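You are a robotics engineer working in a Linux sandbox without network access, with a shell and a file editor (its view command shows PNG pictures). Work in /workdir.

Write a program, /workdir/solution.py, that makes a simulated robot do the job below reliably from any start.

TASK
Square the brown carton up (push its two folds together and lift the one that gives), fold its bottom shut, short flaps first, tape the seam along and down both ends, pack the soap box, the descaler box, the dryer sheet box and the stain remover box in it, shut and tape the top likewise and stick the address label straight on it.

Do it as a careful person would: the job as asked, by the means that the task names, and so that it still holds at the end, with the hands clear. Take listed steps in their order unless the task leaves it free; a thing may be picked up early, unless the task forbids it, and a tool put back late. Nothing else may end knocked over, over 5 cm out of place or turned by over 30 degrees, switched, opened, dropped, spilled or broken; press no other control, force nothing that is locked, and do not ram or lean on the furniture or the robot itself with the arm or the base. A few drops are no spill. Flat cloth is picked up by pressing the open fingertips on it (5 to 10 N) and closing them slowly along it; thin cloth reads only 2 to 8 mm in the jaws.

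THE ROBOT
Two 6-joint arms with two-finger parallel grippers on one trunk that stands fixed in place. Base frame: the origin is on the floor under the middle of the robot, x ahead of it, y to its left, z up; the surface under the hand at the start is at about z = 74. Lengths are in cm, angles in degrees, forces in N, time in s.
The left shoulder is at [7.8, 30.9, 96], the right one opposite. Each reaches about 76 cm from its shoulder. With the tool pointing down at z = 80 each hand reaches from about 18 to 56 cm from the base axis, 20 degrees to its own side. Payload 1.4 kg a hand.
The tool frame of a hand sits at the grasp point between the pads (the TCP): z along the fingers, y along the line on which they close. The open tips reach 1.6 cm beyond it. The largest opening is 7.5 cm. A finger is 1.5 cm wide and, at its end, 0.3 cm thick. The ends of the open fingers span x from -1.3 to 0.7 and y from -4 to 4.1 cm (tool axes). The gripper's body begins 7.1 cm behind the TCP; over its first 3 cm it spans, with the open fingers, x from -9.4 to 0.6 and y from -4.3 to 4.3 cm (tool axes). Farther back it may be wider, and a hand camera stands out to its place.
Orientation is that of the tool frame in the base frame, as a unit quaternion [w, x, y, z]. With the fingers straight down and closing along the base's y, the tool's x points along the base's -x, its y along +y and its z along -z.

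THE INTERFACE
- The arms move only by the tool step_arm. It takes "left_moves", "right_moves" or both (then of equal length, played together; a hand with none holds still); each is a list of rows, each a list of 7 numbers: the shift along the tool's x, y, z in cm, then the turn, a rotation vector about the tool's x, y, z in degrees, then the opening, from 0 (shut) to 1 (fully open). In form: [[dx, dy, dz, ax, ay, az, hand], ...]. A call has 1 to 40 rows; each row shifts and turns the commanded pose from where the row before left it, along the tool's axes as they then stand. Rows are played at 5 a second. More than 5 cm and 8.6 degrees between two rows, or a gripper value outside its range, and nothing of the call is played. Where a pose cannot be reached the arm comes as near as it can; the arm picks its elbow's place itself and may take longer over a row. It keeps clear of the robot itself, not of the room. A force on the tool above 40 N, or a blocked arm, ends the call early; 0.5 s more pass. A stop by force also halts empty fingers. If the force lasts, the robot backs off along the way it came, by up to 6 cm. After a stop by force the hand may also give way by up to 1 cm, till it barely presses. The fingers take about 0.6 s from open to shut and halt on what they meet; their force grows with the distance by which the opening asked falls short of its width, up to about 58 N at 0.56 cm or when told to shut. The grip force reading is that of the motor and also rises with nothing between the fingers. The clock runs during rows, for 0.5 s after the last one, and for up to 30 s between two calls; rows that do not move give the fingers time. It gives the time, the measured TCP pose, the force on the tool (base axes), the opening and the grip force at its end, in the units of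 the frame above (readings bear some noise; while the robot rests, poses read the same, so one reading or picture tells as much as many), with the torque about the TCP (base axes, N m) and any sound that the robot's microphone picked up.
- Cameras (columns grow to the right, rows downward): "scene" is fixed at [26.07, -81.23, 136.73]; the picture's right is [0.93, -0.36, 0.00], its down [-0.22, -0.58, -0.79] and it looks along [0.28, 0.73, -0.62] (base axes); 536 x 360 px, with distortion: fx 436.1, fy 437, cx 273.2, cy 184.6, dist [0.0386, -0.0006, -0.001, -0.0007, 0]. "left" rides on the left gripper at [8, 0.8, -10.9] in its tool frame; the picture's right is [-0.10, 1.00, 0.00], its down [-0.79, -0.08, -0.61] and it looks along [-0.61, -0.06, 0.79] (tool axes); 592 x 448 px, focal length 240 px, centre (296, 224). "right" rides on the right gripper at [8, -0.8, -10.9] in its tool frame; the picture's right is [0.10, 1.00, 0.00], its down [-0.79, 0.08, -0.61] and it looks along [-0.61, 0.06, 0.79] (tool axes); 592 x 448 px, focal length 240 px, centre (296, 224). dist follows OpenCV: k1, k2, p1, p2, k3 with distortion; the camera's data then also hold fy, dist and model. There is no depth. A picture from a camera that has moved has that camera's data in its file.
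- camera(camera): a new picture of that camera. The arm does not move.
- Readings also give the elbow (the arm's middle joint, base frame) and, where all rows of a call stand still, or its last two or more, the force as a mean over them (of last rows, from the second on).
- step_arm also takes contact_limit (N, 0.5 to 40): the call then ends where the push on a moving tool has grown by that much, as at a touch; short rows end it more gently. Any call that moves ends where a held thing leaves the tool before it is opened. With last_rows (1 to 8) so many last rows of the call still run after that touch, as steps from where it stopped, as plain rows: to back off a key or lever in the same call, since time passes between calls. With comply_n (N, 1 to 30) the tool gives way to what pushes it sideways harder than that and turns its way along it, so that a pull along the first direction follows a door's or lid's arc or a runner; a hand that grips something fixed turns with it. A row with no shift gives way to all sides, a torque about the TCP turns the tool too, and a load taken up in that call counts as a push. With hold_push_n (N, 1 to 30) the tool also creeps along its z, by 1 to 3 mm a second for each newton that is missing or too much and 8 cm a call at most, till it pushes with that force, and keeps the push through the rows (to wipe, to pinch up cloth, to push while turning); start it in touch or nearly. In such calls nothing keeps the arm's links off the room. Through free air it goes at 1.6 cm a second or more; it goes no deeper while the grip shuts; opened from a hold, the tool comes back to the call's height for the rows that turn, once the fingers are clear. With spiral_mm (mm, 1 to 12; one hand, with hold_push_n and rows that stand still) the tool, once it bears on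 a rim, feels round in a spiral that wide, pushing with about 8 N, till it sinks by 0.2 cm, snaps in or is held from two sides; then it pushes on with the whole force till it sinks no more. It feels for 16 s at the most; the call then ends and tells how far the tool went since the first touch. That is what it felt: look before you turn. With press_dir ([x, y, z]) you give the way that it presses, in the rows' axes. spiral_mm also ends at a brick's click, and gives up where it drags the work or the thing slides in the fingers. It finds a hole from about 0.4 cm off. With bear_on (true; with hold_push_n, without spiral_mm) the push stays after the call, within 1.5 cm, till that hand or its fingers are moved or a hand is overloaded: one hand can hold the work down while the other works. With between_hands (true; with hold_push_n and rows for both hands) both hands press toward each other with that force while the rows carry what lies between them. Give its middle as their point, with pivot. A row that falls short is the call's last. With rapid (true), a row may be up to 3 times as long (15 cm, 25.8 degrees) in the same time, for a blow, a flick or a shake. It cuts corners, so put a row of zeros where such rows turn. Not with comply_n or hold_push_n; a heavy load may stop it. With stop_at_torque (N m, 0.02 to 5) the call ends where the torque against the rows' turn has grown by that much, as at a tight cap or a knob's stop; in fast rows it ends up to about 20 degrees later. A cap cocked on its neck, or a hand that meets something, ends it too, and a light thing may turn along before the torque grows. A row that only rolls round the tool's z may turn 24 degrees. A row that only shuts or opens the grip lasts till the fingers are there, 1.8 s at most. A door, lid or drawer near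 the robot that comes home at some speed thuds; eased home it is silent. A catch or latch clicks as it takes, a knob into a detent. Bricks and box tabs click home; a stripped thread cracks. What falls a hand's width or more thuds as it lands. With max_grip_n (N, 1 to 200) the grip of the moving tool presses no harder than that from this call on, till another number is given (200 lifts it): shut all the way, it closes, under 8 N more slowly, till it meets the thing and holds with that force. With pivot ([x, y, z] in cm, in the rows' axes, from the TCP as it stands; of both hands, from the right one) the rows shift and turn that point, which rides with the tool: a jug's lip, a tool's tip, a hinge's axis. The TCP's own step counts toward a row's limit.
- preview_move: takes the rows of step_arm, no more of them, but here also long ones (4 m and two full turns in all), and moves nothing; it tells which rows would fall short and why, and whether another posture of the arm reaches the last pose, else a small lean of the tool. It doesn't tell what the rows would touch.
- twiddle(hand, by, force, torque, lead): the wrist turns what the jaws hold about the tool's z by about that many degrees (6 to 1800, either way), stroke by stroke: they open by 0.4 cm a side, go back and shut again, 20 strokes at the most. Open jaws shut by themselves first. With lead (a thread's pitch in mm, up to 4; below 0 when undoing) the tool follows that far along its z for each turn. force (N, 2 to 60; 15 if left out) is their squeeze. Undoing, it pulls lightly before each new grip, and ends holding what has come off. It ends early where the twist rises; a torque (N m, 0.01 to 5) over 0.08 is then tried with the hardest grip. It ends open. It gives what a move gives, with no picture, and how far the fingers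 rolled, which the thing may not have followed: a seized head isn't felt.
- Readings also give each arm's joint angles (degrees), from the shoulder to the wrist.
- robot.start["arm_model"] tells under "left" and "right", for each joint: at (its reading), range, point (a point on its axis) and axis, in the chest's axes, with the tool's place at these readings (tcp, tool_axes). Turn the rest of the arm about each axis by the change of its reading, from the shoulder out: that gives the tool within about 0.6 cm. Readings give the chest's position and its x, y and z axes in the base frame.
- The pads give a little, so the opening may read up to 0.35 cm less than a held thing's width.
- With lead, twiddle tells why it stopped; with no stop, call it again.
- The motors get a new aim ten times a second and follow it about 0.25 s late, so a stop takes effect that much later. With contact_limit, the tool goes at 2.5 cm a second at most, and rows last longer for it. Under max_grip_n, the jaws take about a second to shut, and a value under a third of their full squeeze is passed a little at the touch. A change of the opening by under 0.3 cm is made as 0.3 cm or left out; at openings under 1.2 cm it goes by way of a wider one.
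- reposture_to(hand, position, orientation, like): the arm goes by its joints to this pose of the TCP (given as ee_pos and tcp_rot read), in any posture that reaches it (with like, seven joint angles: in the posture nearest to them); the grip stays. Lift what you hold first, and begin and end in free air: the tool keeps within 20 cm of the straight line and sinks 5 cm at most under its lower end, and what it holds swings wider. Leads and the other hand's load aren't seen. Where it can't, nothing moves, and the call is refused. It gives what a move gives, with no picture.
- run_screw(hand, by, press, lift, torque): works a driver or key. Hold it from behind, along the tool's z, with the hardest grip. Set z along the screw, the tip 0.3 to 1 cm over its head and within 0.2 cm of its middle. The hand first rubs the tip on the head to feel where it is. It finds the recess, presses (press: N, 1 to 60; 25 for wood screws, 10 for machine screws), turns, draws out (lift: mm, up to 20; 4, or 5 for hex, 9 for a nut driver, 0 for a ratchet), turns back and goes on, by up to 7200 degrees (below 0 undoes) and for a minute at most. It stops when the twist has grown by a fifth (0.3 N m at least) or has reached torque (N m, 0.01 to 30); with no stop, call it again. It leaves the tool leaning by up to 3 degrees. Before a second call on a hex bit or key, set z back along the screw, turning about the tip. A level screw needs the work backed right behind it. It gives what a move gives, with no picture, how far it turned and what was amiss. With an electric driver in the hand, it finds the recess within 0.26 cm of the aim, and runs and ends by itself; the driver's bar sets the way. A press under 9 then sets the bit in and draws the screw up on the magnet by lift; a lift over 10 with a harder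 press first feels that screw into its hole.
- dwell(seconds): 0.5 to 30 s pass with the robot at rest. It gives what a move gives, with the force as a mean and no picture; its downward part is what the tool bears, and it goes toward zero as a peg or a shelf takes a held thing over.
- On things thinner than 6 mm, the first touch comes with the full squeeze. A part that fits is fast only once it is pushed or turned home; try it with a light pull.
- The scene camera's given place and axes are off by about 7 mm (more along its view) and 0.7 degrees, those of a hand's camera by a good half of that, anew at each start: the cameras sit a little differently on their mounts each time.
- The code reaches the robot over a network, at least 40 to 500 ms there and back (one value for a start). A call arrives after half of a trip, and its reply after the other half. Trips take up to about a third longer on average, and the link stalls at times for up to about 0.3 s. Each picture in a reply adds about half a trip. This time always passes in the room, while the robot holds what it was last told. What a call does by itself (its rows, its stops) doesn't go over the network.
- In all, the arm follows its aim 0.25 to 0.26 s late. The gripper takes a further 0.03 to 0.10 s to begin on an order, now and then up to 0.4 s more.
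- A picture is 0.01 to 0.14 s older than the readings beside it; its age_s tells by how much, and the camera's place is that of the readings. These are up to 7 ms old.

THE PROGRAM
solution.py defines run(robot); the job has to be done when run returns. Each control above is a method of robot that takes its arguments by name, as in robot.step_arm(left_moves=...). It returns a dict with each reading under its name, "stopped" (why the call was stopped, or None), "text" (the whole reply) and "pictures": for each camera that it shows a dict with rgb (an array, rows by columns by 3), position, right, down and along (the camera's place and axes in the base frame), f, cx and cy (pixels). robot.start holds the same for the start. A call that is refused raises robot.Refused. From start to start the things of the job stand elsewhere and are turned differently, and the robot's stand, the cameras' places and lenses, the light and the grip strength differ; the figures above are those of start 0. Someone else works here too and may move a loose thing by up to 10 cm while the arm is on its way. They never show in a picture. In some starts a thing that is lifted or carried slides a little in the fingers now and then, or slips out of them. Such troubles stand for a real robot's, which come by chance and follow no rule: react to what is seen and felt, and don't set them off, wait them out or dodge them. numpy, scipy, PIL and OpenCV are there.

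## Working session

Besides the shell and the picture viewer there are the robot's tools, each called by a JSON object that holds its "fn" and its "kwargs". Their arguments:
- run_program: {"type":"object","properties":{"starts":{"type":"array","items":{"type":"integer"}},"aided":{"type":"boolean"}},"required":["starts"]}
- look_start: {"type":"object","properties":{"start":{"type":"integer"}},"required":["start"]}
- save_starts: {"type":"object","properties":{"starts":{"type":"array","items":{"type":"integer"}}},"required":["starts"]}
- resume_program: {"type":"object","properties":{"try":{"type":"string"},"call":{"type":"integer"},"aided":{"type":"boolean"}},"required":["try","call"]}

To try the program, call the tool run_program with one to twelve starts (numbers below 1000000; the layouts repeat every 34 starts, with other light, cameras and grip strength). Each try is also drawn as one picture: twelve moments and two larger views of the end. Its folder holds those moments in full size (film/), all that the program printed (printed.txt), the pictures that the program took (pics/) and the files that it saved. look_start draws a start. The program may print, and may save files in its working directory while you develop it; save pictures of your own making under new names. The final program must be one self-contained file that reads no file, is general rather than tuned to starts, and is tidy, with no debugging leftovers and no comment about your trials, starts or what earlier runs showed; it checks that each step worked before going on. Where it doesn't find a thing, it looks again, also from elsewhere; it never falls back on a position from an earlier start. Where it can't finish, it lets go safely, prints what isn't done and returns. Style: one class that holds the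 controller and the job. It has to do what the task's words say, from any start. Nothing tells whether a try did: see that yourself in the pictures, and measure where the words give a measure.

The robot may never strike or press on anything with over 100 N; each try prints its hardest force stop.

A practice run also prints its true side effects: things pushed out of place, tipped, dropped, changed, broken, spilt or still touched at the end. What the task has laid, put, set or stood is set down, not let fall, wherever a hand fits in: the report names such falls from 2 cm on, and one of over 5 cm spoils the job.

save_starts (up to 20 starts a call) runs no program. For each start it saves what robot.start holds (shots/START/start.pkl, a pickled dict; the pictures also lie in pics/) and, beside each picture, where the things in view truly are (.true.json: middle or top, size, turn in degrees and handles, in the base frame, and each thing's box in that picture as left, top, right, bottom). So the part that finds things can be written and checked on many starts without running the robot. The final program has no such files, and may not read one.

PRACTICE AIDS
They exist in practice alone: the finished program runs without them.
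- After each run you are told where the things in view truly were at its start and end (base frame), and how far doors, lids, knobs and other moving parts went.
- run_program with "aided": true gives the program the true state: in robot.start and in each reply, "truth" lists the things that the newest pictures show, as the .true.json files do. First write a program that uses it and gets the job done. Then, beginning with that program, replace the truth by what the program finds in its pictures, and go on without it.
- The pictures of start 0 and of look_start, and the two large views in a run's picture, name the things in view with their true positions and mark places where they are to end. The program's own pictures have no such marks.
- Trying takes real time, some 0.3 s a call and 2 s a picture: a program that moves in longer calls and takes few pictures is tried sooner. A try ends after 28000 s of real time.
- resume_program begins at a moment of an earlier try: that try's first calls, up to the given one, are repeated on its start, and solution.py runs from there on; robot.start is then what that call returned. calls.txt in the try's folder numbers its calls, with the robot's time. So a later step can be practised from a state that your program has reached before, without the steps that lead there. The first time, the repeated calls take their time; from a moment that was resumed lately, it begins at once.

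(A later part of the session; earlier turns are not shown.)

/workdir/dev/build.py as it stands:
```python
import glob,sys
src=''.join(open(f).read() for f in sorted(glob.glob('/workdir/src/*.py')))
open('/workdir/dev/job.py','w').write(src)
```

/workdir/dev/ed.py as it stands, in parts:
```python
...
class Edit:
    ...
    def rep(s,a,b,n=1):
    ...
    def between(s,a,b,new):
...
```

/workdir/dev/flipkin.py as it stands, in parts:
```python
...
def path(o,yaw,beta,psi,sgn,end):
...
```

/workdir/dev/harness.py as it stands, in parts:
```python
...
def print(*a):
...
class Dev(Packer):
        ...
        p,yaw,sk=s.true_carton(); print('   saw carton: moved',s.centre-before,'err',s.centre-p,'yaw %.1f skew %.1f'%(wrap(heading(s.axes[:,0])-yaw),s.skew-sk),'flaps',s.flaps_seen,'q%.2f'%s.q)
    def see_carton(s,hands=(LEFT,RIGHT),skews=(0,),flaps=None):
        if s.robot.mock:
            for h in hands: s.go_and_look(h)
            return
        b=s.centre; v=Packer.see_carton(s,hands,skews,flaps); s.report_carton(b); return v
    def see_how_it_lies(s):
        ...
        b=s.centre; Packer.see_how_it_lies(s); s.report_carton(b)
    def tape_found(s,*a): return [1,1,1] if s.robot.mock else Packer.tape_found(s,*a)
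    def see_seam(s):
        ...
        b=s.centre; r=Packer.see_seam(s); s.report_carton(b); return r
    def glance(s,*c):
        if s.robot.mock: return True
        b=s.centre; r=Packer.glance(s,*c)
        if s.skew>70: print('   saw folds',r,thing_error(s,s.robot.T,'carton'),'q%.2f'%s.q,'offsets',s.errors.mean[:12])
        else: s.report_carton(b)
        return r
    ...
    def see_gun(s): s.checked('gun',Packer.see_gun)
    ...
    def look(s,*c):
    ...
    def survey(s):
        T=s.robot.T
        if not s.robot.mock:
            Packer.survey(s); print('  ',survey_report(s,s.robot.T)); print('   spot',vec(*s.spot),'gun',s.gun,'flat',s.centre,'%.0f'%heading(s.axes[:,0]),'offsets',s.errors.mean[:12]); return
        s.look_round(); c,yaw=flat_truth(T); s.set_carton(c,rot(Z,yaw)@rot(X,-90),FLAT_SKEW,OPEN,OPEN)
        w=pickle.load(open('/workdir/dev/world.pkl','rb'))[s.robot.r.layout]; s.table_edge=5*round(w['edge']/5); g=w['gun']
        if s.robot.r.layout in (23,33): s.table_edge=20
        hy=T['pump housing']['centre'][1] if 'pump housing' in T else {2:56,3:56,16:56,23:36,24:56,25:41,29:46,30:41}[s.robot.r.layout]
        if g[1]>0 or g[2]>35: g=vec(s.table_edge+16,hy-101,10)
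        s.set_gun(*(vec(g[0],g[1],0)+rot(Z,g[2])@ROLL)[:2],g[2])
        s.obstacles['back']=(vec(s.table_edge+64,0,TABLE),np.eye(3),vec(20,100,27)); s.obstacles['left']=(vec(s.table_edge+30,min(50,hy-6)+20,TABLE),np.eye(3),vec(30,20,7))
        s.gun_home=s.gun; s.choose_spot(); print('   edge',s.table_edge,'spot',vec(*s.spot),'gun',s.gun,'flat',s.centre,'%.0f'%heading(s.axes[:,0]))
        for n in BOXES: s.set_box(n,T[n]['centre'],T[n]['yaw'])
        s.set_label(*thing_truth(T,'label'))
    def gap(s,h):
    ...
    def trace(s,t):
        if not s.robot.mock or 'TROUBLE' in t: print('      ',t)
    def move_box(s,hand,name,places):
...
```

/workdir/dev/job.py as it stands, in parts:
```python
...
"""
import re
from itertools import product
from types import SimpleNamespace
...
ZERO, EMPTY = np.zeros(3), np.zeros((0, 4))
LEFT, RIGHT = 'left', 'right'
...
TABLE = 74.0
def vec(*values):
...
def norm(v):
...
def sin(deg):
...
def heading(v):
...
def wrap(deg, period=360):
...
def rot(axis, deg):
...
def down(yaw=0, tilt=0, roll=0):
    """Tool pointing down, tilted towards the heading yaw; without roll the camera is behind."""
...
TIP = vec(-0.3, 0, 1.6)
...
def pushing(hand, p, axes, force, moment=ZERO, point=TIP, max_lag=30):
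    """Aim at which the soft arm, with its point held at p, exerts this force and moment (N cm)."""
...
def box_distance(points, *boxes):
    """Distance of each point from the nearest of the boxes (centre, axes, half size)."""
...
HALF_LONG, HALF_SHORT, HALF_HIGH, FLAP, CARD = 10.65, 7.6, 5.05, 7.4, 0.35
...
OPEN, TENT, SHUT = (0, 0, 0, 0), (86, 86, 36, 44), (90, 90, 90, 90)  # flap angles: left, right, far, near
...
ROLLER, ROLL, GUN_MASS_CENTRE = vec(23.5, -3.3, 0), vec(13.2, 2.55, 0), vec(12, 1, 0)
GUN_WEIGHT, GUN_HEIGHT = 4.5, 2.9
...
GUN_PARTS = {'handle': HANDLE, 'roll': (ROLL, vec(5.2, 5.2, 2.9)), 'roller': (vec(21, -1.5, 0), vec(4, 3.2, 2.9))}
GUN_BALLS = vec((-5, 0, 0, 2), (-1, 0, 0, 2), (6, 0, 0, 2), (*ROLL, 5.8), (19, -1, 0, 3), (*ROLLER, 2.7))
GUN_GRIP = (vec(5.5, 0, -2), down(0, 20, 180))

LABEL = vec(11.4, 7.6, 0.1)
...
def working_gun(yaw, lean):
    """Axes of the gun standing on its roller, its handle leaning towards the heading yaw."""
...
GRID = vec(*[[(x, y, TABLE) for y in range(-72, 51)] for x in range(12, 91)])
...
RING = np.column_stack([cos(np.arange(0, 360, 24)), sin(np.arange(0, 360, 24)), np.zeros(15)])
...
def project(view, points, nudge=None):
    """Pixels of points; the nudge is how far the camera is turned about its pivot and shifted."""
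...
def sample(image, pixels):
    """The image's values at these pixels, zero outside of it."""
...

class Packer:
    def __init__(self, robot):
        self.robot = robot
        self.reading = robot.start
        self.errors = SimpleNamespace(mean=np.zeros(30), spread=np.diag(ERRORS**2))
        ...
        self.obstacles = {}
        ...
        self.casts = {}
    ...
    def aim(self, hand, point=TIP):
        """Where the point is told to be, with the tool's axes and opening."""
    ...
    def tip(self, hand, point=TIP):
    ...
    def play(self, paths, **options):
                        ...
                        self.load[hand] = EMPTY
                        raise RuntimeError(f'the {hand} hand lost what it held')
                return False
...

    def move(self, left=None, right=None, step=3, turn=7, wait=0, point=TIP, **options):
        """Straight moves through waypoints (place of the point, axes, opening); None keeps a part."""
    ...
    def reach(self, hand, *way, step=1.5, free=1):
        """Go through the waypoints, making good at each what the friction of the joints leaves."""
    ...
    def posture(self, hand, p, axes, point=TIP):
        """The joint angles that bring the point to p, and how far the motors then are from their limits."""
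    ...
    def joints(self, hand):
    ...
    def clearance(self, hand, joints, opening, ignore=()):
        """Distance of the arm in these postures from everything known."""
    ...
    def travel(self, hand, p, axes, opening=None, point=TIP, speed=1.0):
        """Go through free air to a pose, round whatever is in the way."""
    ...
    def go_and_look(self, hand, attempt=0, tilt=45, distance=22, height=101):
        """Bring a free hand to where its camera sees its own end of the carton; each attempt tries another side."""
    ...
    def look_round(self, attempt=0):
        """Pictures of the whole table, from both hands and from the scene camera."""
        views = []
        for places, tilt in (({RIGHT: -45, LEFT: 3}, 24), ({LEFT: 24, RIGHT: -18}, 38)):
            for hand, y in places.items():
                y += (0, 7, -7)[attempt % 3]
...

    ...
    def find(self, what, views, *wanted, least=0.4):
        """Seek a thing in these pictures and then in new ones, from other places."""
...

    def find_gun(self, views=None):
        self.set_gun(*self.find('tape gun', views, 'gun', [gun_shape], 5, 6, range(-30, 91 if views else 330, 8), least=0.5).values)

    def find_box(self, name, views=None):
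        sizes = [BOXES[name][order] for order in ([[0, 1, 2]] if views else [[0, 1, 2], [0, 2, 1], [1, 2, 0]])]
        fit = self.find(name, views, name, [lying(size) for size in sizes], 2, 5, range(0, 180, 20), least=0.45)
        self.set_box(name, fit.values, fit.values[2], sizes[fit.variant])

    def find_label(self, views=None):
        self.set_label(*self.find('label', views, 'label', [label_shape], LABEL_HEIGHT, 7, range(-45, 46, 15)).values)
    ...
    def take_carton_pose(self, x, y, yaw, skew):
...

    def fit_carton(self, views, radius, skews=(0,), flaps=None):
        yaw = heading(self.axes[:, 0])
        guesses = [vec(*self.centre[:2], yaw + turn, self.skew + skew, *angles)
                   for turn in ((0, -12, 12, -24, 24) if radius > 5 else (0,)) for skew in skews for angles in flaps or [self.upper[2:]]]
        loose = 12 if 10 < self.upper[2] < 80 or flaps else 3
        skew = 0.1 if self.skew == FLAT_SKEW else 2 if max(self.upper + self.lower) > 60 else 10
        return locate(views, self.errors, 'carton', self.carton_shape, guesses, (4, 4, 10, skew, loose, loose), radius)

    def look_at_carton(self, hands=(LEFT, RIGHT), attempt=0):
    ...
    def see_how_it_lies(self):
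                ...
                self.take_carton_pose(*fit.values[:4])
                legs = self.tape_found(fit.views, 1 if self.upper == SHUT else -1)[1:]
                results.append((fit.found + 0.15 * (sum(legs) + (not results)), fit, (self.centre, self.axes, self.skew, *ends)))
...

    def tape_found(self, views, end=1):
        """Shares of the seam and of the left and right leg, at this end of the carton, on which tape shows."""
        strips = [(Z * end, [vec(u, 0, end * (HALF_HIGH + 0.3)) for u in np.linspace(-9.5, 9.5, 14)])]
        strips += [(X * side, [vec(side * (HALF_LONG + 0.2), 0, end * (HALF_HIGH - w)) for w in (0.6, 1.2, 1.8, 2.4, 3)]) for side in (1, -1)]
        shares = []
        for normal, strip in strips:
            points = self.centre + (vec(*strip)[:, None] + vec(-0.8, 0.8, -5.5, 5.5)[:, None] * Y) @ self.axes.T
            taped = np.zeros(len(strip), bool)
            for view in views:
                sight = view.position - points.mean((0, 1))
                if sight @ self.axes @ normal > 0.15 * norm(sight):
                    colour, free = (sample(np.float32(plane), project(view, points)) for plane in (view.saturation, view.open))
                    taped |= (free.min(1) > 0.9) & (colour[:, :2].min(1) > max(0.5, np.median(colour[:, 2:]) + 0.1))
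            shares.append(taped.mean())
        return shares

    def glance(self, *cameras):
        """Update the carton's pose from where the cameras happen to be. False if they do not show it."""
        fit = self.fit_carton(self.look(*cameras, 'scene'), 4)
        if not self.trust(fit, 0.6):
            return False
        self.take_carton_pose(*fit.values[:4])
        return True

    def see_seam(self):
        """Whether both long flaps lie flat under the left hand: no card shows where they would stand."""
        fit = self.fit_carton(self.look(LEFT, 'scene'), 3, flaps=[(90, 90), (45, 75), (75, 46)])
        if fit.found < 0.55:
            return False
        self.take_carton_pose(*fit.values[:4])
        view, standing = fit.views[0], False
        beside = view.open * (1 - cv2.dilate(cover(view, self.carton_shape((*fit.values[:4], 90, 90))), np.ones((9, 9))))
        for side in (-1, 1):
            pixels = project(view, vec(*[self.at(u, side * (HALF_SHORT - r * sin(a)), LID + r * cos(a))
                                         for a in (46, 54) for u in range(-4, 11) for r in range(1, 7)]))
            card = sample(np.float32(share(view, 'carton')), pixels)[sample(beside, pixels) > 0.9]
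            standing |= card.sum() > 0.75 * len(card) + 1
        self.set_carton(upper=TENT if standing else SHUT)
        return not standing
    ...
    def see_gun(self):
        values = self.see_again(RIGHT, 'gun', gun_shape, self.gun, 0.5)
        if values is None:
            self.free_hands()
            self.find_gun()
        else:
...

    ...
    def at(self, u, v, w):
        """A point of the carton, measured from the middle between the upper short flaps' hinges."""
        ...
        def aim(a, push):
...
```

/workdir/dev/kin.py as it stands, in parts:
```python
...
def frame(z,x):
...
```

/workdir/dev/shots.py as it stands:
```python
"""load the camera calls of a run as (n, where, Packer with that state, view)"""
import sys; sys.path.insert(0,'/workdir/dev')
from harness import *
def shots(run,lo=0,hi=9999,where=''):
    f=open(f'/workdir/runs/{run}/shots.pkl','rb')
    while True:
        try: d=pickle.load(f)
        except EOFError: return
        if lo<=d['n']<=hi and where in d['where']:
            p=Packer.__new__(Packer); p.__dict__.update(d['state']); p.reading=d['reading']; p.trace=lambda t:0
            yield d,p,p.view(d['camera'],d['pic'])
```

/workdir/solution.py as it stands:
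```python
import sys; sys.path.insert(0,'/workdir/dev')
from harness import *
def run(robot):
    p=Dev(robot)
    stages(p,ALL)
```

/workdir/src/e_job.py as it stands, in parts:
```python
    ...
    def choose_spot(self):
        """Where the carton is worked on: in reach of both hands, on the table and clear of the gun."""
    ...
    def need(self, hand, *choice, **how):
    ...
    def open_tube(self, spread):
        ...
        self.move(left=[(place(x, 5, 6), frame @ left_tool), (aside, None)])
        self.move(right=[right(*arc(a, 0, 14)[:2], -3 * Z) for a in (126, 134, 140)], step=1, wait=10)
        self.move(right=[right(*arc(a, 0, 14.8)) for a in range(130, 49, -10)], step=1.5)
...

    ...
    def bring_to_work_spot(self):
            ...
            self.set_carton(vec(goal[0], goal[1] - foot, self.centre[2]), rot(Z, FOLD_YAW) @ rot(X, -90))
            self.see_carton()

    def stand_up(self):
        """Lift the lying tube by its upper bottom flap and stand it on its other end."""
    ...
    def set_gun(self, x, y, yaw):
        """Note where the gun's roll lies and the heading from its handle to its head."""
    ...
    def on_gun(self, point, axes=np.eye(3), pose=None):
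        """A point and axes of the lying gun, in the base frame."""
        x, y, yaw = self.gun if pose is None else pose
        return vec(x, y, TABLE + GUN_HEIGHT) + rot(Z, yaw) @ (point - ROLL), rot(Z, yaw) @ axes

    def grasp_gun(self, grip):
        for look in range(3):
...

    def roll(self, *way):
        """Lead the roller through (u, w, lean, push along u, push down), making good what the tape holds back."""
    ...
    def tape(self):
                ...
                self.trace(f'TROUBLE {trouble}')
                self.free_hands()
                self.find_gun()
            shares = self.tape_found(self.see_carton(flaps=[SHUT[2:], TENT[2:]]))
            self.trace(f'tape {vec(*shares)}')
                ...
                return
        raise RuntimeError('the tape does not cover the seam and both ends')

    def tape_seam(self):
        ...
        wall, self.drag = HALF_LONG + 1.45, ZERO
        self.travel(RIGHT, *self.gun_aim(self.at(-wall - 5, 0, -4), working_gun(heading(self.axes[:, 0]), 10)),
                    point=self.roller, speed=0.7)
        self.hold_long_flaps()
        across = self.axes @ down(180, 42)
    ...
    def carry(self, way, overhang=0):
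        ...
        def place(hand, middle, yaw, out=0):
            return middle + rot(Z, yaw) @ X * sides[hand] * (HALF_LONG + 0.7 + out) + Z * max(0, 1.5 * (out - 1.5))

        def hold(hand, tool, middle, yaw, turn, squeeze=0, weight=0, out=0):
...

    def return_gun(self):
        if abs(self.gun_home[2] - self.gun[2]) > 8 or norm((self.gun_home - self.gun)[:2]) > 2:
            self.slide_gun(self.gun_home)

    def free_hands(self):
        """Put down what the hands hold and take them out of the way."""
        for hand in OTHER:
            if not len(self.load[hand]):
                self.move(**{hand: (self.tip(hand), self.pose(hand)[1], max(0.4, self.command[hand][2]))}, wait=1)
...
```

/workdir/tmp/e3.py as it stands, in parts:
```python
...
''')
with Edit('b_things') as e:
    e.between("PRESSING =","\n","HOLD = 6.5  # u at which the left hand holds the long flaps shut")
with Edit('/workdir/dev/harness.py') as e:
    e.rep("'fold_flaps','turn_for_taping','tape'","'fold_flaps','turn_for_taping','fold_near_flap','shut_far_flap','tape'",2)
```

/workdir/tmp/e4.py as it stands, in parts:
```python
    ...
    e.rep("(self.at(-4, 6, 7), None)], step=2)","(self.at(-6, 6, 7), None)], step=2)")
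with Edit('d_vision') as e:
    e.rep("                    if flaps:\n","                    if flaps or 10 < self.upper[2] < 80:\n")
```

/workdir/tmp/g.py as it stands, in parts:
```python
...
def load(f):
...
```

View /workdir/tmp/m.png

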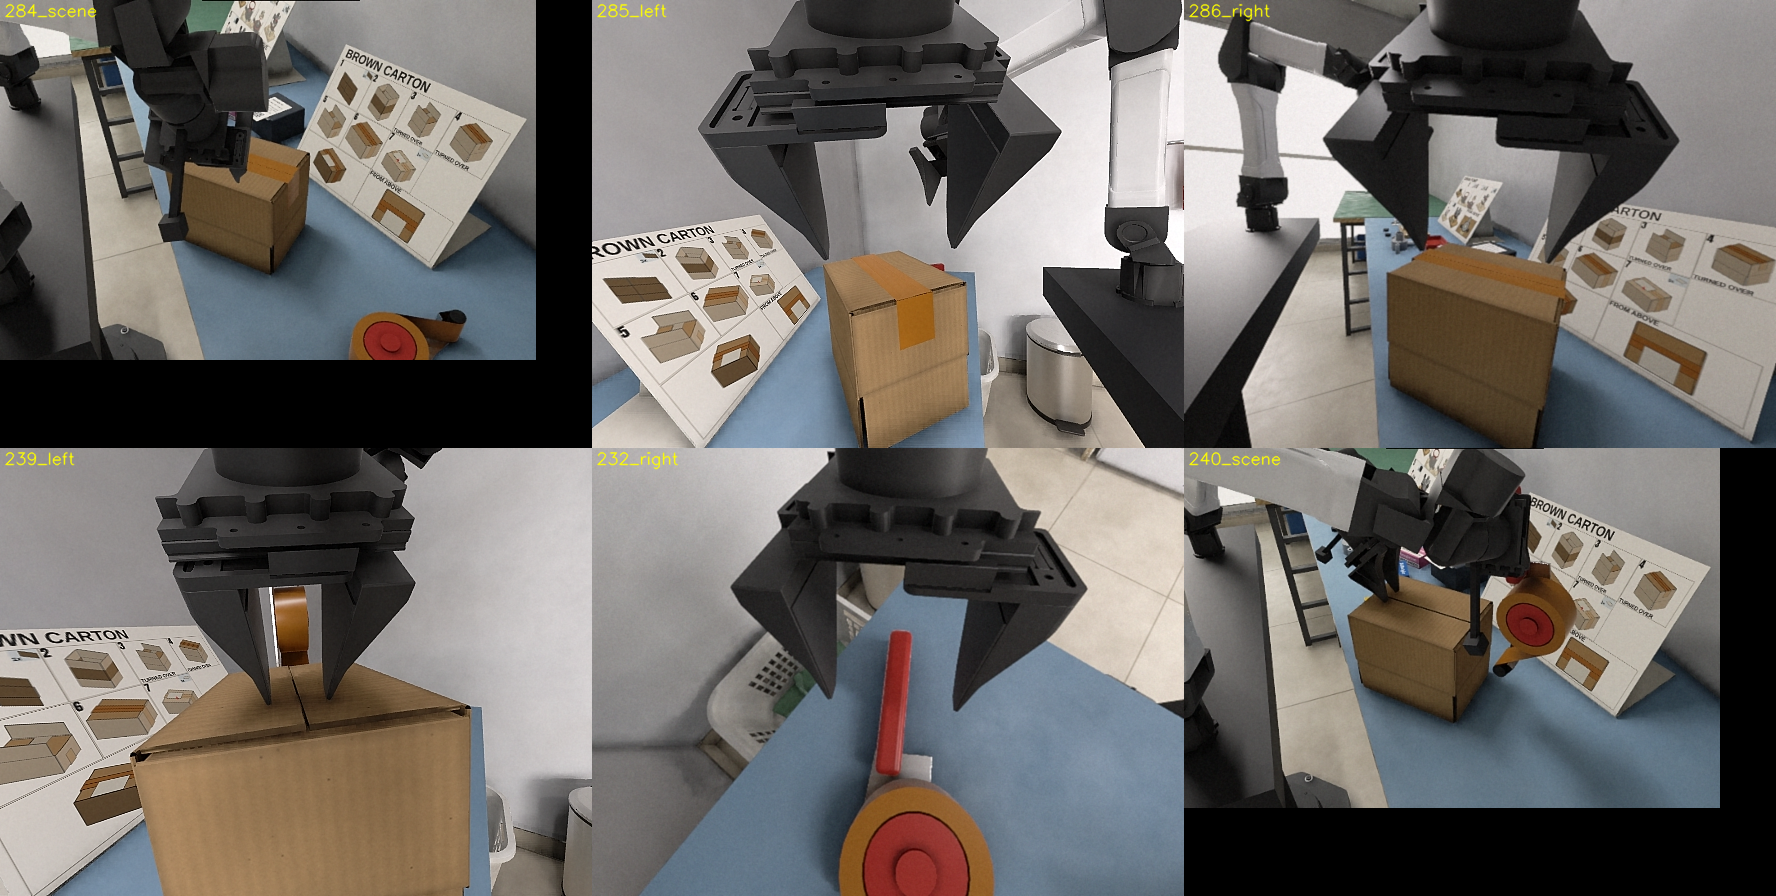

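```bash
cd /workdir; export OMP_NUM_THREADS=1 OPENBLAS_NUM_THREADS=1; cat > tmp/t1.py <<'P'
import sys; sys.path.insert(0,'/workdir/dev')
from shots import *
np.set_printoptions(precision=2)
for run in ('075_start0','075_start8','075_start22'):
    S=list(shots(run,240,330,'see_carton'))[:3]
    p=S[-1][1]; views=[s[2] for s in S]
    fit=p.fit_carton(views,4,(0,),[SHUT[2:]]); p.take_carton_pose(*fit.values[:4])
    for name,normal,strip in [('top',Z,[vec(u,0,HALF_HIGH+.3) for u in (-8,0,8)])]+[(str(side),X*side,[vec(side*(HALF_LONG+.2),0,HALF_HIGH-w) for w in (1,2,3)]) for side in(1,-1)]:
        pts=p.centre+(vec(*strip)[:,None]+vec(-1,1,-4.5,4.5)[:,None]*Y)@p.axes.T
        for v in fit.views:
            s=v.position-pts.mean((0,1)); c=s@p.axes@normal/norm(s)
            if c>0.05:
                f=lambda pl: sample(np.float32(pl),project(v,pts)).mean(0)
                print(run[4:],name,v.camera,'cos%.2f'%c,'sat',f(v.saturation),'light',f(v.light),'open',f(v.open))
P
python tmp/t1.py; dev/out.sh 075_start5 -32
```

```text
start0 top scene cos0.57 sat [0.37 0.36 0.28 0.32] light [3.69 3.63 4.17 4.19] open [0.33 0.33 0.33 0.33]
start0 top left cos0.31 sat [0.72 0.7  0.42 0.41] light [4.73 4.74 4.82 4.83] open [1. 1. 1. 1.]
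start0 top right cos0.40 sat [0.79 0.87 0.43 0.41] light [4.47 4.42 4.6  4.6 ] open [1. 1. 1. 1.]
start0 1 left cos0.80 sat [1.32 1.35 0.44 0.43] light [4.4  4.37 4.85 4.82] open [1. 1. 1. 1.]
start0 -1 scene cos0.33 sat [0.4  0.47 0.56 0.55] light [4.41 4.28 4.05 4.  ] open [1. 1. 1. 1.]
start8 top scene cos0.66 sat [0.58 0.27 0.22 0.03] light [4.23 4.07 4.3  4.11] open [0.   0.   0.33 0.  ]
start8 top left cos0.29 sat [0.59 0.58 0.42 0.42] light [4.46 4.47 4.49 4.49] open [1. 1. 1. 1.]
start8 top right cos0.40 sat [0.71 0.78 0.41 0.42] light [4.54 4.49 4.63 4.64] open [1. 1. 1. 1.]
start8 1 scene cos0.60 sat [0.02 0.02 0.02 0.02] light [4.07 3.98 4.34 3.65] open [0. 0. 0. 0.]
start8 1 left cos0.76 sat [1.28 1.29 0.36 0.37] light [4.12 4.09 4.57 4.53] open [1. 1. 1. 1.]
start22 top scene cos0.72 sat [0.43 0.4  0.38 0.18] light [4.22 4.24 4.6  4.53] open [0.33 0.33 0.67 0.33]
start22 top left cos0.31 sat [0.77 0.7  0.42 0.41] light [4.64 4.68 4.79 4.8 ] open [1. 1. 1. 1.]
start22 top right cos0.27 sat [0.57 0.64 0.39 0.39] light [4.69 4.66 4.75 4.74] open [1. 1. 1. 1.]
start22 1 scene cos0.53 sat [0.03 0.03 0.01 0.04] light [4.33 3.91 4.29 4.37] open [0. 0. 0. 0.]
start22 1 left cos0.77 sat [1.26 1.28 0.37 0.37] light [4.32 4.29 4.73 4.7 ] open [1. 1. 1. 1.]
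#31 open_tube:957 L[41. -9.8 74.7] e12.0 F25 g0.00 R[44.8 -45.3 74.7] e12.7 F23 g1.29 C[43.4 -26.7 74.6] y94 sk88 
       span 34.8
#32 open_tube:957 L[41. -9.8 74.7] e12.1 F27 g0.00 R[44.7 -45. 77. ] e12.8 F22 g1.29 C[43.3 -26.6 75.7] y94 sk79 
       span 34.7
#33 open_tube:957 L[41.1 -9.4 74.4] e5.4 F13 g0.00 R[44.3 -43.3 82.1] e7.3 F15 g1.37 C[43.1 -25.6 78.4] y94 sk58 
       span 34.1
#34 open_tube:963 L[41. -9.1 74.2] e1.3 F4 g0.00 R[43.1 -25.7 86.4] e1.8 F6 g1.43 C[42.1 -18.6 81.5] y91 uz5 sk-43 
#35 open_tube:966 L[40.7 4.7 85.8] e0.3 F1 g0.00 C[41.9 -16.7 80.6] y91 sk-34 
#36 open_tube:967 R[43.1 -20.6 84.7] e2.5 F13 g1.48 C[42.1 -14.2 79.7] y91 sk-45 
#37 open_tube:968 R[43.9 -40.2 86.1] e0.7 F3 g1.46 C[42.3 -23.6 80.5] y93 sk35 
#38 open_tube:970 R[44.2 -44. 88.3] e0.3 F5 g1.46 C[42.3 -23.4 80.7] y93 sk32 
   saw carton: moved [-0.4 -2.8 -0.9] err [-0.1 -0.6  0. ] yaw 0.1 skew -0.8 flaps [-0.5 -0.1] q0.90
== bring_to_work_spot
#44 T/carry L[41.1 -4.5 79.4] e0.2 F0 g1.46 C[42.3 -23.3 80.7] y93 sk32 
#45 T/carry R[43.4 -35.7 79.7] e0.7 F3 g0.00 C[41.2 -16.3 79.9] y88 sk42 
#46 carry:1472/bring_to_work_spot L[41.3 -6.3 76.6] e3.5 F14 g0.00 R[43.7 -33.7 75.1] e3.3 F12 g0.00 C[41.5 -18.1 76.7] y89 sk72 
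#47 carry:1474/bring_to_work_spot L[41.3 -6.4 76.7] e5.2 F14 g0.00 R[43.4 -33.6 75.2] e4.5 F12 g0.00 C[41.4 -18.1 76.7] y89 sk71 
#48 carry:1474/bring_to_work_spot L[42.1 -5.4 76.6] e5.0 F15 g0.00 R[44.1 -32.6 75.2] e4.7 F14 g0.00 C[42. -17.1 76.7] y88 sk71 
#49 carry:1474/bring_to_work_spot L[43.8 -3.9 76.6] e5.2 F17 g0.00 R[44.9 -31.2 75.1] e4.6 F14 g0.00 C[43.4 -15.7 76.8] y86 sk71 
#50 carry:1474/bring_to_work_spot L[45.8 -2.7 76.6] e5.2 F17 g0.00 R[45.9 -29.9 75.3] e4.7 F14 g0.00 C[44.9 -14.4 76.9] y85 sk71 
#51 carry:1475/bring_to_work_spot L[45.9 -0.7 78.9] e0.4 F7 g0.00 R[45.6 -31.4 78.6] e0.8 F2 g0.00 C[45. -13.2 78.7] y85 sk54 
   low carton fit q0.40 [ 44.6 -17.4  85.7  33.7   0.2  -0. ]
   low carton fit q0.40 [ 44.6 -17.4  85.7  33.6   0.1  -0. ]
   low carton fit q0.37 [ 44.7 -17.4  85.   36.7  -1.3   0.1]
   low carton fit q0.38 [ 44.7 -17.5  85.   36.2  -1.2   0.2]
   low carton fit q0.38 [ 44.6 -17.4  85.1  33.8   0.1   0.6]
   low carton fit q0.35 [ 44.6 -16.8  84.9  27.5  -0.3   0.7]
FAILED bring_to_work_spot the carton is not standing as it should
```

```bash
cd /workdir/runs; ls 075_start1/pics/*.png | tail -12 | xargs -n1 basename | tr '\n' ' '; ls 075_start1/film; grep -h "saw carton" -m2 075_start{0,8,22,3,1}/log.txt | head -0; for s in 0 8 22 3 1; do grep -B6 -m1 "== bring_to" 075_start$s/log.txt | grep open_tube | tail -1 | grep -o "sk-\?[0-9]*"; done; python ../dev/mont.py 3 1 $(ls 075_start1/pics/*.png | tail -6)
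```

```text
248_left.png 249_right.png 250_scene.png 253_left.png 254_right.png 255_scene.png 258_left.png 259_right.png 260_scene.png 263_left.png 264_right.png 265_scene.png 00_0s.png
01_26s.png
02_45s.png
03_78s.png
04_116s.png
05_156s.png
06_187s.png
07_250s.png
08_328s.png
09_377s.png
10_388s.png
11_402s.png
sk18
sk1
sk25
sk1
sk2
```

View /workdir/tmp/m.png

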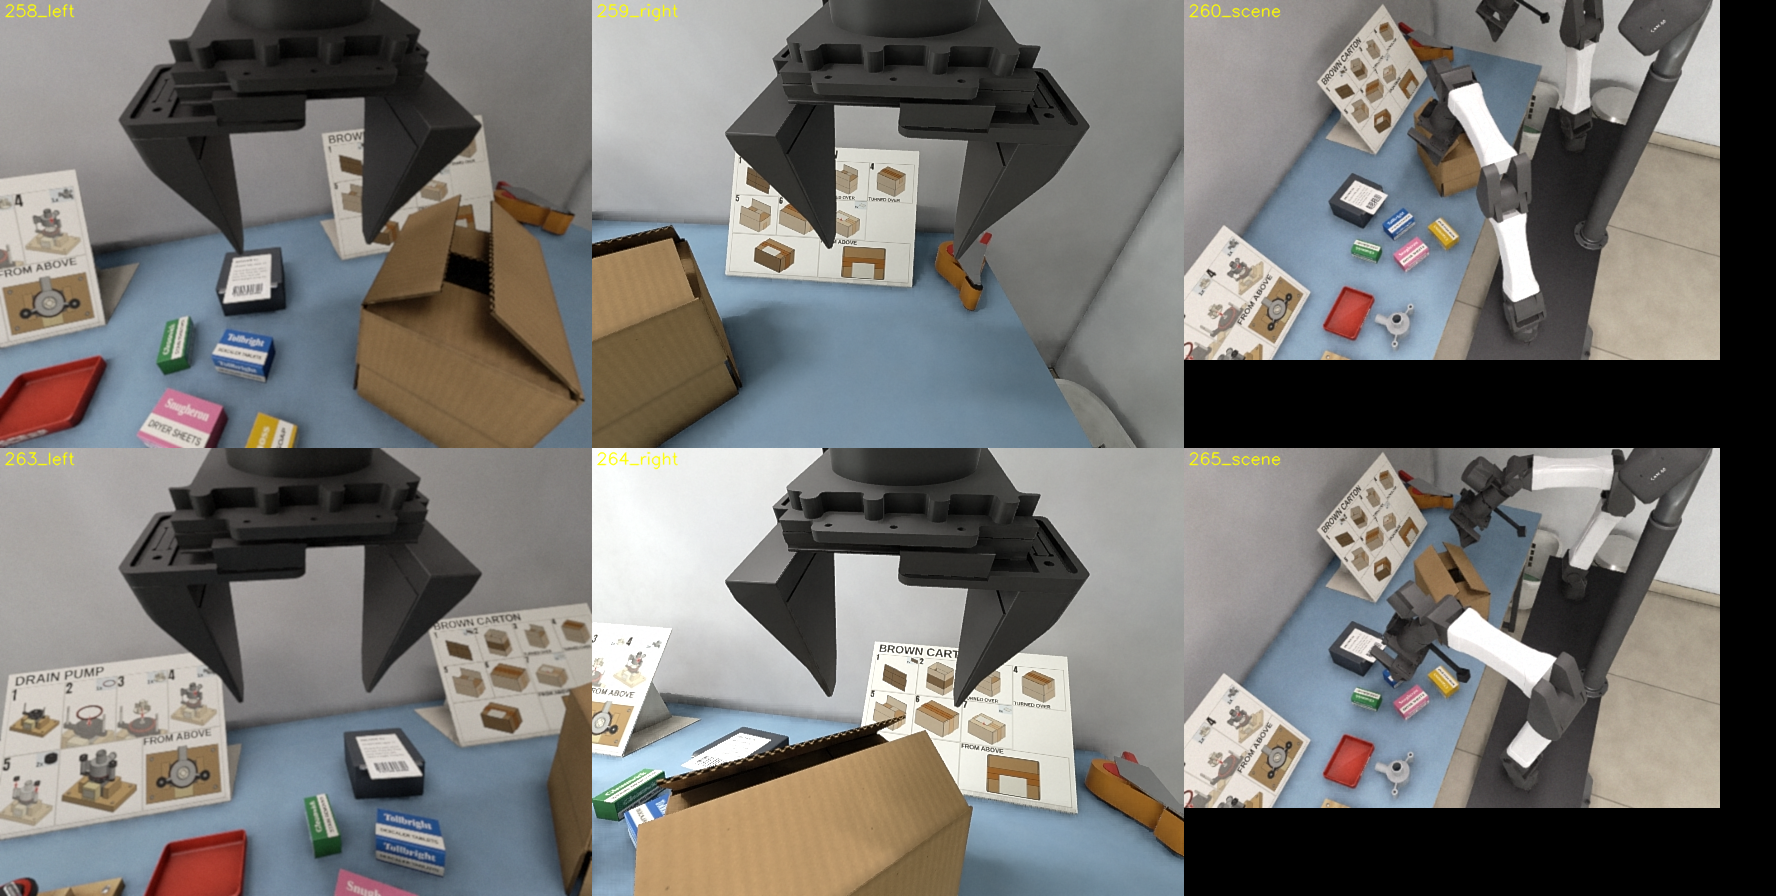

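```bash
cd /workdir; export OMP_NUM_THREADS=1 OPENBLAS_NUM_THREADS=1; cp -r src src_075; cat > tmp/e1.py <<'P'
import sys; sys.path.insert(0,'/workdir/dev')
from ed import Edit
with Edit('a_base') as e:
    e.rep("import re\n","import heapq\nimport re\n")
with Edit('b_things') as e:
    e.rep("GUN_GRIP = (vec(5.5, 0, -2), down(0, 20, 180))\n",
"""# Grips on its handle: the first is the one for taping, the others serve to slide it about.
GUN_GRIPS = [(vec(5.5, 0, -2), down(0, 20, 180)), (vec(3.5, 0, -2), down(0, 35)), (vec(1.5, 0, -2), down(0, 8)),
             (vec(-1, 0, -1.6), down(0, 55)), (vec(3, 0, -2), down(180, 45))]
GUN_STEP = vec(3, 3, 15)
""")
with Edit('e_job') as e:
    e.between("    def grasp_gun(self, grip):","    def roll(self, *way):",'''    def gun_trouble(self, grip, pose):
        """How awkward it is for the right hand to hold the lying gun in this grip; inf where it cannot."""
        balls = self.on_gun(GUN_BALLS[:, :3], pose=pose)[0]
        others = [box for name, box in self.obstacles.items() if name not in GUN_PARTS]
        room = (box_distance(balls, *others) - GUN_BALLS[:, 3]).min()
        borne = sample(np.float32(self.on_table), (self.on_gun(ROLL + 6 * RING, pose=pose)[0] - GRID[0, 0])[:, 1::-1]).mean()
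        p, axes = self.on_gun(*GUN_GRIPS[grip], pose)
        q, margin = self.posture(RIGHT, p, axes)
        if margin < 2 or self.clearance(RIGHT, q, 1, (*GUN_PARTS, 'table')) < 0.5:
            return np.inf
        return 0.02 * max(0, 18 - margin)**2 + 2 * max(0, 2.5 - room)**2 + 60 * (1 - borne)

    def plan_gun_way(self, arrival):
        """The easiest way to move the lying gun, as a list of (grip, pose); arrival gives the cost of ending so."""
        first = tuple(np.round((self.gun - self.gun_home) / GUN_STEP).astype(int))
        queue, troubles, done = [(0, False, [(grip, *first)]) for grip in range(len(GUN_GRIPS))], {}, set()

        def held(node):
            return node[0], self.gun if node[1:] == first else self.gun_home + GUN_STEP * node[1:]

        def trouble(node):
            if node not in troubles:
                troubles[node] = self.gun_trouble(*held(node)) if abs(node[3] - first[2]) < 22 else np.inf
            return troubles[node]

        while queue:
            cost, arrived, way = heapq.heappop(queue)
            node = way[-1]
            if arrived:
                return [held(node) for node in way]
            if node in done or trouble(node) == np.inf:
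                continue
            done.add(node)
            cost += trouble(node) * (0.5 if len(way) > 1 and way[-2][0] == node[0] else 2)
            if arrival(*held(node)) < np.inf:
                heapq.heappush(queue, (cost + arrival(*held(node)) + trouble(node), True, way))
            steps = [(norm(step) * (1 + 0.3 * bool(node[0])), (node[0], *np.add(node[1:], step))) for step in product((-1, 0, 1), repeat=3)]
            for more, onward in steps + [(10, (grip, *node[1:])) for grip in range(len(GUN_GRIPS))]:
                if onward not in done:
                    heapq.heappush(queue, (cost + more, False, way + [onward]))
        raise RuntimeError('the tape gun is out of reach')

    def gun_aim(self, roller, gun_axes, force=ZERO, borne=1):
        """Aim for the roller of the held gun; the hand bears this share of its weight."""
        axes = gun_axes @ self.held_gun.T
        weight = Z * GUN_WEIGHT * borne
        return pushing(RIGHT, roller, axes, force + weight, np.cross(gun_axes @ (GUN_MASS_CENTRE - ROLLER), weight), self.roller)

    def over_table(self, rise, borne=1):
        """Aim that holds the gun flat, so high over where it is noted to lie."""
        return self.gun_aim(*self.on_gun(ROLLER + rise * Z), borne=borne)

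    def grasp_gun(self, grip):
        """Look at the gun from close by and take its handle. False if it lies elsewhere or was missed."""
        expected, (p, axes) = self.gun, self.on_gun(*grip)
        above = self.need(RIGHT, [(0.3 * (10 - back) + 0.2 * abs(aside), p - back * axes[:, 2] + aside * axes[:, 0])
                                  for back in (10, 8, 6) for aside in (0, 3, -3)], lambda p: [(p, axes, 1)], GUN_PARTS)
        self.travel(RIGHT, above, axes, 1)
        self.see_gun()
        if np.abs((self.gun - expected) / GUN_STEP).max() > 0.7:
            return False
        p, axes = self.on_gun(*grip)
        self.reach(RIGHT, (p - 5 * axes[:, 2], axes), (p, None))
        self.grip(RIGHT, 0, max_grip_n=200)
        self.held_gun = grip[1].T
        self.roller = self.held_gun @ (ROLLER - grip[0]) + TIP
        if 1.7 < self.gap(RIGHT) < 2.7:
            self.load[RIGHT] = np.column_stack([(GUN_BALLS[:, :3] - ROLLER) @ self.held_gun.T + self.roller, GUN_BALLS[:, 3]])
            return True
        self.release_gun()
        return False

    def release_gun(self):
        self.load[RIGHT] = EMPTY
        self.set_gun(*self.gun)
        self.grip(RIGHT, 1)
        self.move(right=(self.tip(RIGHT) - 7 * self.aim(RIGHT)[1][:, 2], None))

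    def lay_gun_down(self):
        self.move(right=[self.over_table(0.5), self.over_table(0, 0)], point=self.roller, step=1, wait=2)
        self.release_gun()

    def bring_gun(self, arrival):
        """Move the gun, close over the table and changing grips as needed, to where arrival is cheapest; it ends in the hand."""
        for attempt in range(12):
            way = self.plan_gun_way(arrival)
            grip, aims = way[0][0], []
            self.trace('gun way ' + ' '.join(f'{g}:{pose}' for (g, pose), (h, _) in zip(way, way[1:] + [(-1, 0)]) if g != h))
            if not self.grasp_gun(GUN_GRIPS[grip]):
                continue
            leg = list(takewhile(lambda held: held[0] == grip, way))
            for _, pose in leg:
                self.set_gun(*pose)
                aims.append(self.over_table(0.3, 0.7) if grip else self.over_table(2.5))
            try:
                self.move(right=aims, point=self.roller, step=2.5, turn=5, wait=1)
            except Lost:
                self.find_gun()
                continue
            if len(leg) == len(way):
                return
            self.lay_gun_down()
        raise RuntimeError('the tape gun could not be taken')

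    def take_gun(self):
        """Bring the gun beside the carton's right end and stand it up there, in front of that wall."""
        start = self.at(-HALF_LONG - 6.5, 0, -4), working_gun(heading(self.axes[:, 0]), 10)

        def arrival(grip, pose):
            clear = norm(self.on_gun(GUN_BALLS[:, :3], pose=pose)[0][:, :2] - self.spot) - GUN_BALLS[:, 3]
            if grip or clear.min() < 16.5:
                return np.inf
            return 0.25 * abs(wrap(pose[2] - heading(start[1][:, 2]))) + 0.3 * norm((self.on_gun(GUN_GRIPS[0][0], pose=pose)[0] - start[0])[:2])

        for attempt in range(4):
            self.bring_gun(arrival)
            for name in GUN_PARTS:
                del self.obstacles[name]
            try:
                self.move(right=self.over_table(5), point=self.roller, step=2)
                return self.travel(RIGHT, *self.gun_aim(*start), point=self.roller, speed=0.7)
            except Lost:
                self.find_gun()
        raise RuntimeError('the tape gun could not be held')

    def put_gun_down(self):
        self.travel(RIGHT, *self.over_table(5), point=self.roller, speed=0.7)
        self.lay_gun_down()

''')
    e.rep("""        return vec(x, y, TABLE + GUN_HEIGHT) + rot(Z, yaw) @ (point - ROLL), rot(Z, yaw) @ axes""",
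          """        frame = rot(Z, yaw)
        return vec(x, y, TABLE + GUN_HEIGHT) + (point - ROLL) @ frame.T, frame @ axes""")
    e.rep("""        self.travel(RIGHT, *self.gun_aim(self.at(-wall - 5, 0, -4), working_gun(heading(self.axes[:, 0]), 10)),
                    point=self.roller, speed=0.7)
""","")
    e.between("            shares = self.tape_found(self.see_carton(","        raise RuntimeError('the tape does not cover","""            if self.see_tape():
                return
""")
    e.between("    def return_gun(self):","    def free_hands(self):",'''    def return_gun(self):
        def arrival(grip, pose):
            return 0 if norm((pose - self.gun_home)[:2]) < 1.5 and abs(wrap(pose[2] - self.gun_home[2])) < 8 else np.inf

        self.bring_gun(arrival)
        self.lay_gun_down()

''')
    # the skewed tube
    e.rep("""            return middle + rot(Z, yaw) @ X * sides[hand] * (HALF_LONG + 0.7 + out) + Z * max(0, 1.5 * (out - 1.5))
""","""            under = max(0, -sides[hand] * overhang)  # under a wall that leans over, the tip sits higher and comes from farther out
            rise = 0.06 * under + max(0, 1.5 * (out - 1.5))
            return middle + rot(Z, yaw) @ X * sides[hand] * (HALF_LONG + 0.7 + out + sin(under) * (rise + out)) + Z * rise
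""")
    e.rep("""            self.see_carton()

    def stand_up""","""            self.see_carton(skews=(0, -12, 12))

    def stand_up""")
    e.rep("for a in (126, 134, 140)], step=1, wait=10)","for a in (126, 134, 140)], step=1, wait=self.patience)")
with Edit('a_base') as e:
    e.rep("from itertools import product","from itertools import product, takewhile")
with Edit('c_control') as e:
    e.rep("""
class Packer:""",'''
class Lost(RuntimeError):
    """What a hand held has left it."""


class Packer:
    patience = 10''')
    e.rep("raise RuntimeError(f'the {hand} hand lost what it held')","raise Lost(f'the {hand} hand lost what it held')")
with Edit('d_vision') as e:
    e.between("    def find_gun(self, views=None):","    def find_box(",'''    def find_gun(self, views=None):
        """Seek the gun in these pictures or, to begin with, from above the right part of the table."""
        if not views:
            self.set_gun(*self.gun)
            self.free_hands(RIGHT)
            self.travel(RIGHT, vec(36, self.gun_home[1] / 2 - 24, 102), down(-8, 22), 1)
        self.set_gun(*self.find('tape gun', views or self.look(RIGHT, 'scene'), 'gun', [gun_shape], 5, 6, range(-30, 330, 10), least=0.5).values)

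''')
    e.rep("""        if values is None:
            self.free_hands()
            self.find_gun()""","""        if values is None:
            self.find_gun()""")
    e.rep("""        views = []
        for places, tilt""","""        views = []
        self.free_hands(LEFT, RIGHT)
        for places, tilt""")
    e.between("    def tape_found(self, views, end=1):","    def glance(",'''    def tape_found(self, views, end=1):
        """Shares of the seam and of the left and right leg, at this end of the carton, that show tape and that show none."""
        strips = [(Z * end, [vec(u, 0, end * (HALF_HIGH + 0.3)) for u in np.linspace(-9.5, 9.5, 14)])]
        strips += [(X * side, [vec(side * (HALF_LONG + 0.2), 0, end * (HALF_HIGH - w)) for w in (0.6, 1.2, 1.8, 2.4, 3)]) for side in (1, -1)]
        shares = []
        for normal, strip in strips:
            points = self.centre + (vec(*strip)[:, None] + vec(-0.8, 0.8, -5, 5)[:, None] * Y) @ self.axes.T
            taped, seen = np.zeros((2, len(strip)), bool)
            for view in views:
                sight = view.position - points.mean((0, 1))
                facing = sight @ self.axes @ normal / norm(sight)
                if facing > 0.15:
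                    colour, light, free = (sample(np.float32(plane), project(view, points)) for plane in (view.saturation, view.light, view.open))
                    card, card_light, free = np.median(colour[:, 2:]), np.median(light[:, 2:]), free.min(1) > 0.9
                    deeper = colour[:, :2].min(1) > max(0.5, card + 0.1)
                    shining = (colour[:, :2].max(1) < card - 0.05) & (light[:, :2].min(1) > card_light + 0.15)
                    taped |= free & (deeper | shining)
                    seen |= free & (facing > 0.3)
            shares.append((taped.mean(), (seen & ~taped).mean()))
        return vec(*shares).T

    def see_tape(self):
        """Whether tape shows all along the upper seam and on both ends."""
        views = []
        for attempt in range(3):
            p, axes = self.need(RIGHT, [(0.04 * abs(turn + 62) + 0.05 * abs(tilt - 20) + 0.2 * abs(v - 3),
                                         (self.at(-21 + 2 * attempt, v - 3 * attempt, 9), self.axes @ down(turn, tilt)))
                                        for turn in (-50, -62, -74, -86) for tilt in (10, 20, 30) for v in (3, 7, 11)], lambda pose: [(*pose, 1)])
            self.travel(RIGHT, p, axes, 1)
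            self.go_and_look(LEFT, attempt, height=self.at(0, 0, 13)[2], distance=19, tilt=38)
            views += self.see_carton(flaps=[SHUT[2:], TENT[2:]], views=self.look('scene', LEFT, RIGHT))
            taped, bare = self.tape_found(views)
            self.trace(f'tape {taped} bare {bare}')
            if taped.min() > 0.7 or (attempt and bare.max() > 0.35):
                break
        return bare.max() < 0.35 and self.upper == SHUT

''')
    e.rep("1 if self.upper == SHUT else -1)[1:]","1 if self.upper == SHUT else -1)[0, 1:]")
    e.rep("""skews=(0,), flaps=None):
        \"\"\"Find the carton about where it is expected. Returns the views that show it.\"\"\"
        for attempt in range(3):
            views = self.look_at_carton(hands, attempt)
            for radius in (4, 12):
                fit = self.fit_carton(views, radius, skews, flaps)""","""skews=(0,), flaps=None, views=None):
        \"\"\"Find the carton about where it is expected. Returns the views that show it.\"\"\"
        for attempt in range(3):
            views = views if views and not attempt else self.look_at_carton(hands, attempt)
            for radius in (4, 12):
                fit = self.fit_carton(views, radius, (0, -12, 12, -24, 24) if attempt and max(self.upper + self.lower) < 60 else skews, flaps)""")
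with Edit('e_job') as e:
    i=e.s.index("    def free_hands(self):")
    e.s=e.s[:i]+'''    def free_hands(self, *hands):
        """Let go and draw back from the work."""
        for hand in hands:
            if len(self.load[hand]) and hand == RIGHT and 'handle' not in self.obstacles:
                self.put_gun_down()
            elif self.clearance(hand, self.joints(hand), self.command[hand][2], ('arm',)) < 1.5:
                self.move(**{hand: (self.tip(hand), self.pose(hand)[1], max(0.4, self.command[hand][2]))}, wait=1)
                self.move(**{hand: (self.tip(hand) + (6 * Z - 4 * self.pose(hand)[1][:, 2]) * (self.tip(hand)[2] < 100), None)}, step=2)
'''
    e.rep("""                self.free_hands()
                self.find_gun()""","""                self.free_hands(LEFT, RIGHT)
                self.find_gun()""")
with Edit('/workdir/dev/harness.py') as e:
    e.rep("def see_carton(s,hands=(LEFT,RIGHT),skews=(0,),flaps=None):","def see_carton(s,hands=(LEFT,RIGHT),skews=(0,),flaps=None,views=None):")
    e.rep("            for h in hands: s.go_and_look(h)\n            return\n","            for h in hands*(views is None): s.go_and_look(h)\n            return []\n")
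    e.rep("v=Packer.see_carton(s,hands,skews,flaps)","v=Packer.see_carton(s,hands,skews,flaps,views)")
    e.rep("return [1,1,1] if s.robot.mock","return vec((1,1,1),(0,0,0)) if s.robot.mock")
    e.rep("        s.gun_home=s.gun; s.choose_spot()","        s.on_table=(GRID[...,0]>s.table_edge)&(GRID[...,1]>s.gun[1]-16); s.gun_home=s.gun; s.choose_spot()")
    e.rep("if not s.robot.mock or 'TROUBLE' in t:","if not s.robot.mock or 'TROUBLE' in t or 'gun way' in t:")
P
python tmp/e1.py; cat dev/mock.py; time python dev/mock.py 0 2>&1 | cut -c1-250
```

```text
import sys,importlib.util,time,os; sys.path.insert(0,'/workdir/dev'); os.chdir('/workdir/tmp')
from harness import Mock
sp=importlib.util.spec_from_file_location('sol','/workdir/solution.py'); m=importlib.util.module_from_spec(sp); sp.loader.exec_module(m)
for a in sys.argv[1:]:
    t=time.time(); r=Mock(int(a)); print('START',a); m.run(r); print('calls',r.p.robot.n,'rows',r.rows,'cpu %.0f'%(time.time()-t))
START 0
   edge 30 spot [ 42. -21.] gun [ 67.4 -54.3  -4.4] flat [ 52.2 -27.4  74.5] 90
       gun way 1:[ 55.4 -57.3 -94.4] 0:[  43.4  -48.3 -139.4]
       gun way 0:[  43.4  -48.3 -139.4]
#155 take_gun:1451/tape_seam:1502/tape:1491 R[ 47.6 -41.3  79.9] e2.1 F0 g0.30 !!right margin 2 [ -5.6  65.8  44.4  85.6  17.4 -44.2]
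#186 travel:574/put_gun_down:1458/tape_seam:1518/tape:1491 R[ 47.6 -41.3  79.9] e2.1 F0 g0.30 !!right margin 2 [ -5.6  65.8  44.4  85.6  17.4 -44.2]
#189 release_gun:1408/lay_gun_down:1412/put_gun_down:1459/tape_se R[ 49.4 -39.8  81.5] e0.0 F0 g0.30 !!right margin -13 [ -3.6  80.7  13.8 100.2  13.8 -42.4]
       gun way 0:[  43.4  -48.3 -139.4]
   chose need grasp_gun right cost 4.5 base [1.8]
#379 reach:479/grasp_gun:1394/bring_gun:1420/take_gun:1447/tape_s R[ 48.9 -40.2  79.6] e0.0 F0 g0.30 !!right margin -0 [ -4.2  73.6  32.5  88.5  13.9 -42.9]
#383 take_gun:1451/tape_seam:1502/tape:1491 R[ 47.6 -41.3  79.9] e2.1 F0 g0.30 !!right margin 2 [ -5.6  65.8  44.4  85.6  17.4 -44.2]
#414 travel:574/put_gun_down:1458/tape_seam:1518/tape:1491 R[ 47.6 -41.3  79.9] e2.1 F0 g0.30 !!right margin 2 [ -5.6  65.8  44.4  85.6  17.4 -44.2]
#417 release_gun:1408/lay_gun_down:1412/put_gun_down:1459/tape_se R[ 49.4 -39.8  81.5] e0.0 F0 g0.30 !!right margin -13 [ -3.6  80.7  13.8 100.2  13.8 -42.4]
       gun way 0:[ 55.4 -57.3 -94.4] 1:[ 67.4 -54.3  -4.4]
   chose need grasp_gun right cost 4.5 base [1.8]
#437 reach:479/grasp_gun:1394/bring_gun:1420/return_gun:1850 R[ 48.9 -40.2  79.6] e0.0 F0 g0.30 !!right margin -0 [ -4.2  73.6  32.5  88.5  13.9 -42.9]
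       gun way 1:[ 67.4 -54.3  -4.4]
calls 451 rows 3423 cpu 93
real	1m33.699s
user	1m30.768s
sys	0m2.604s
```

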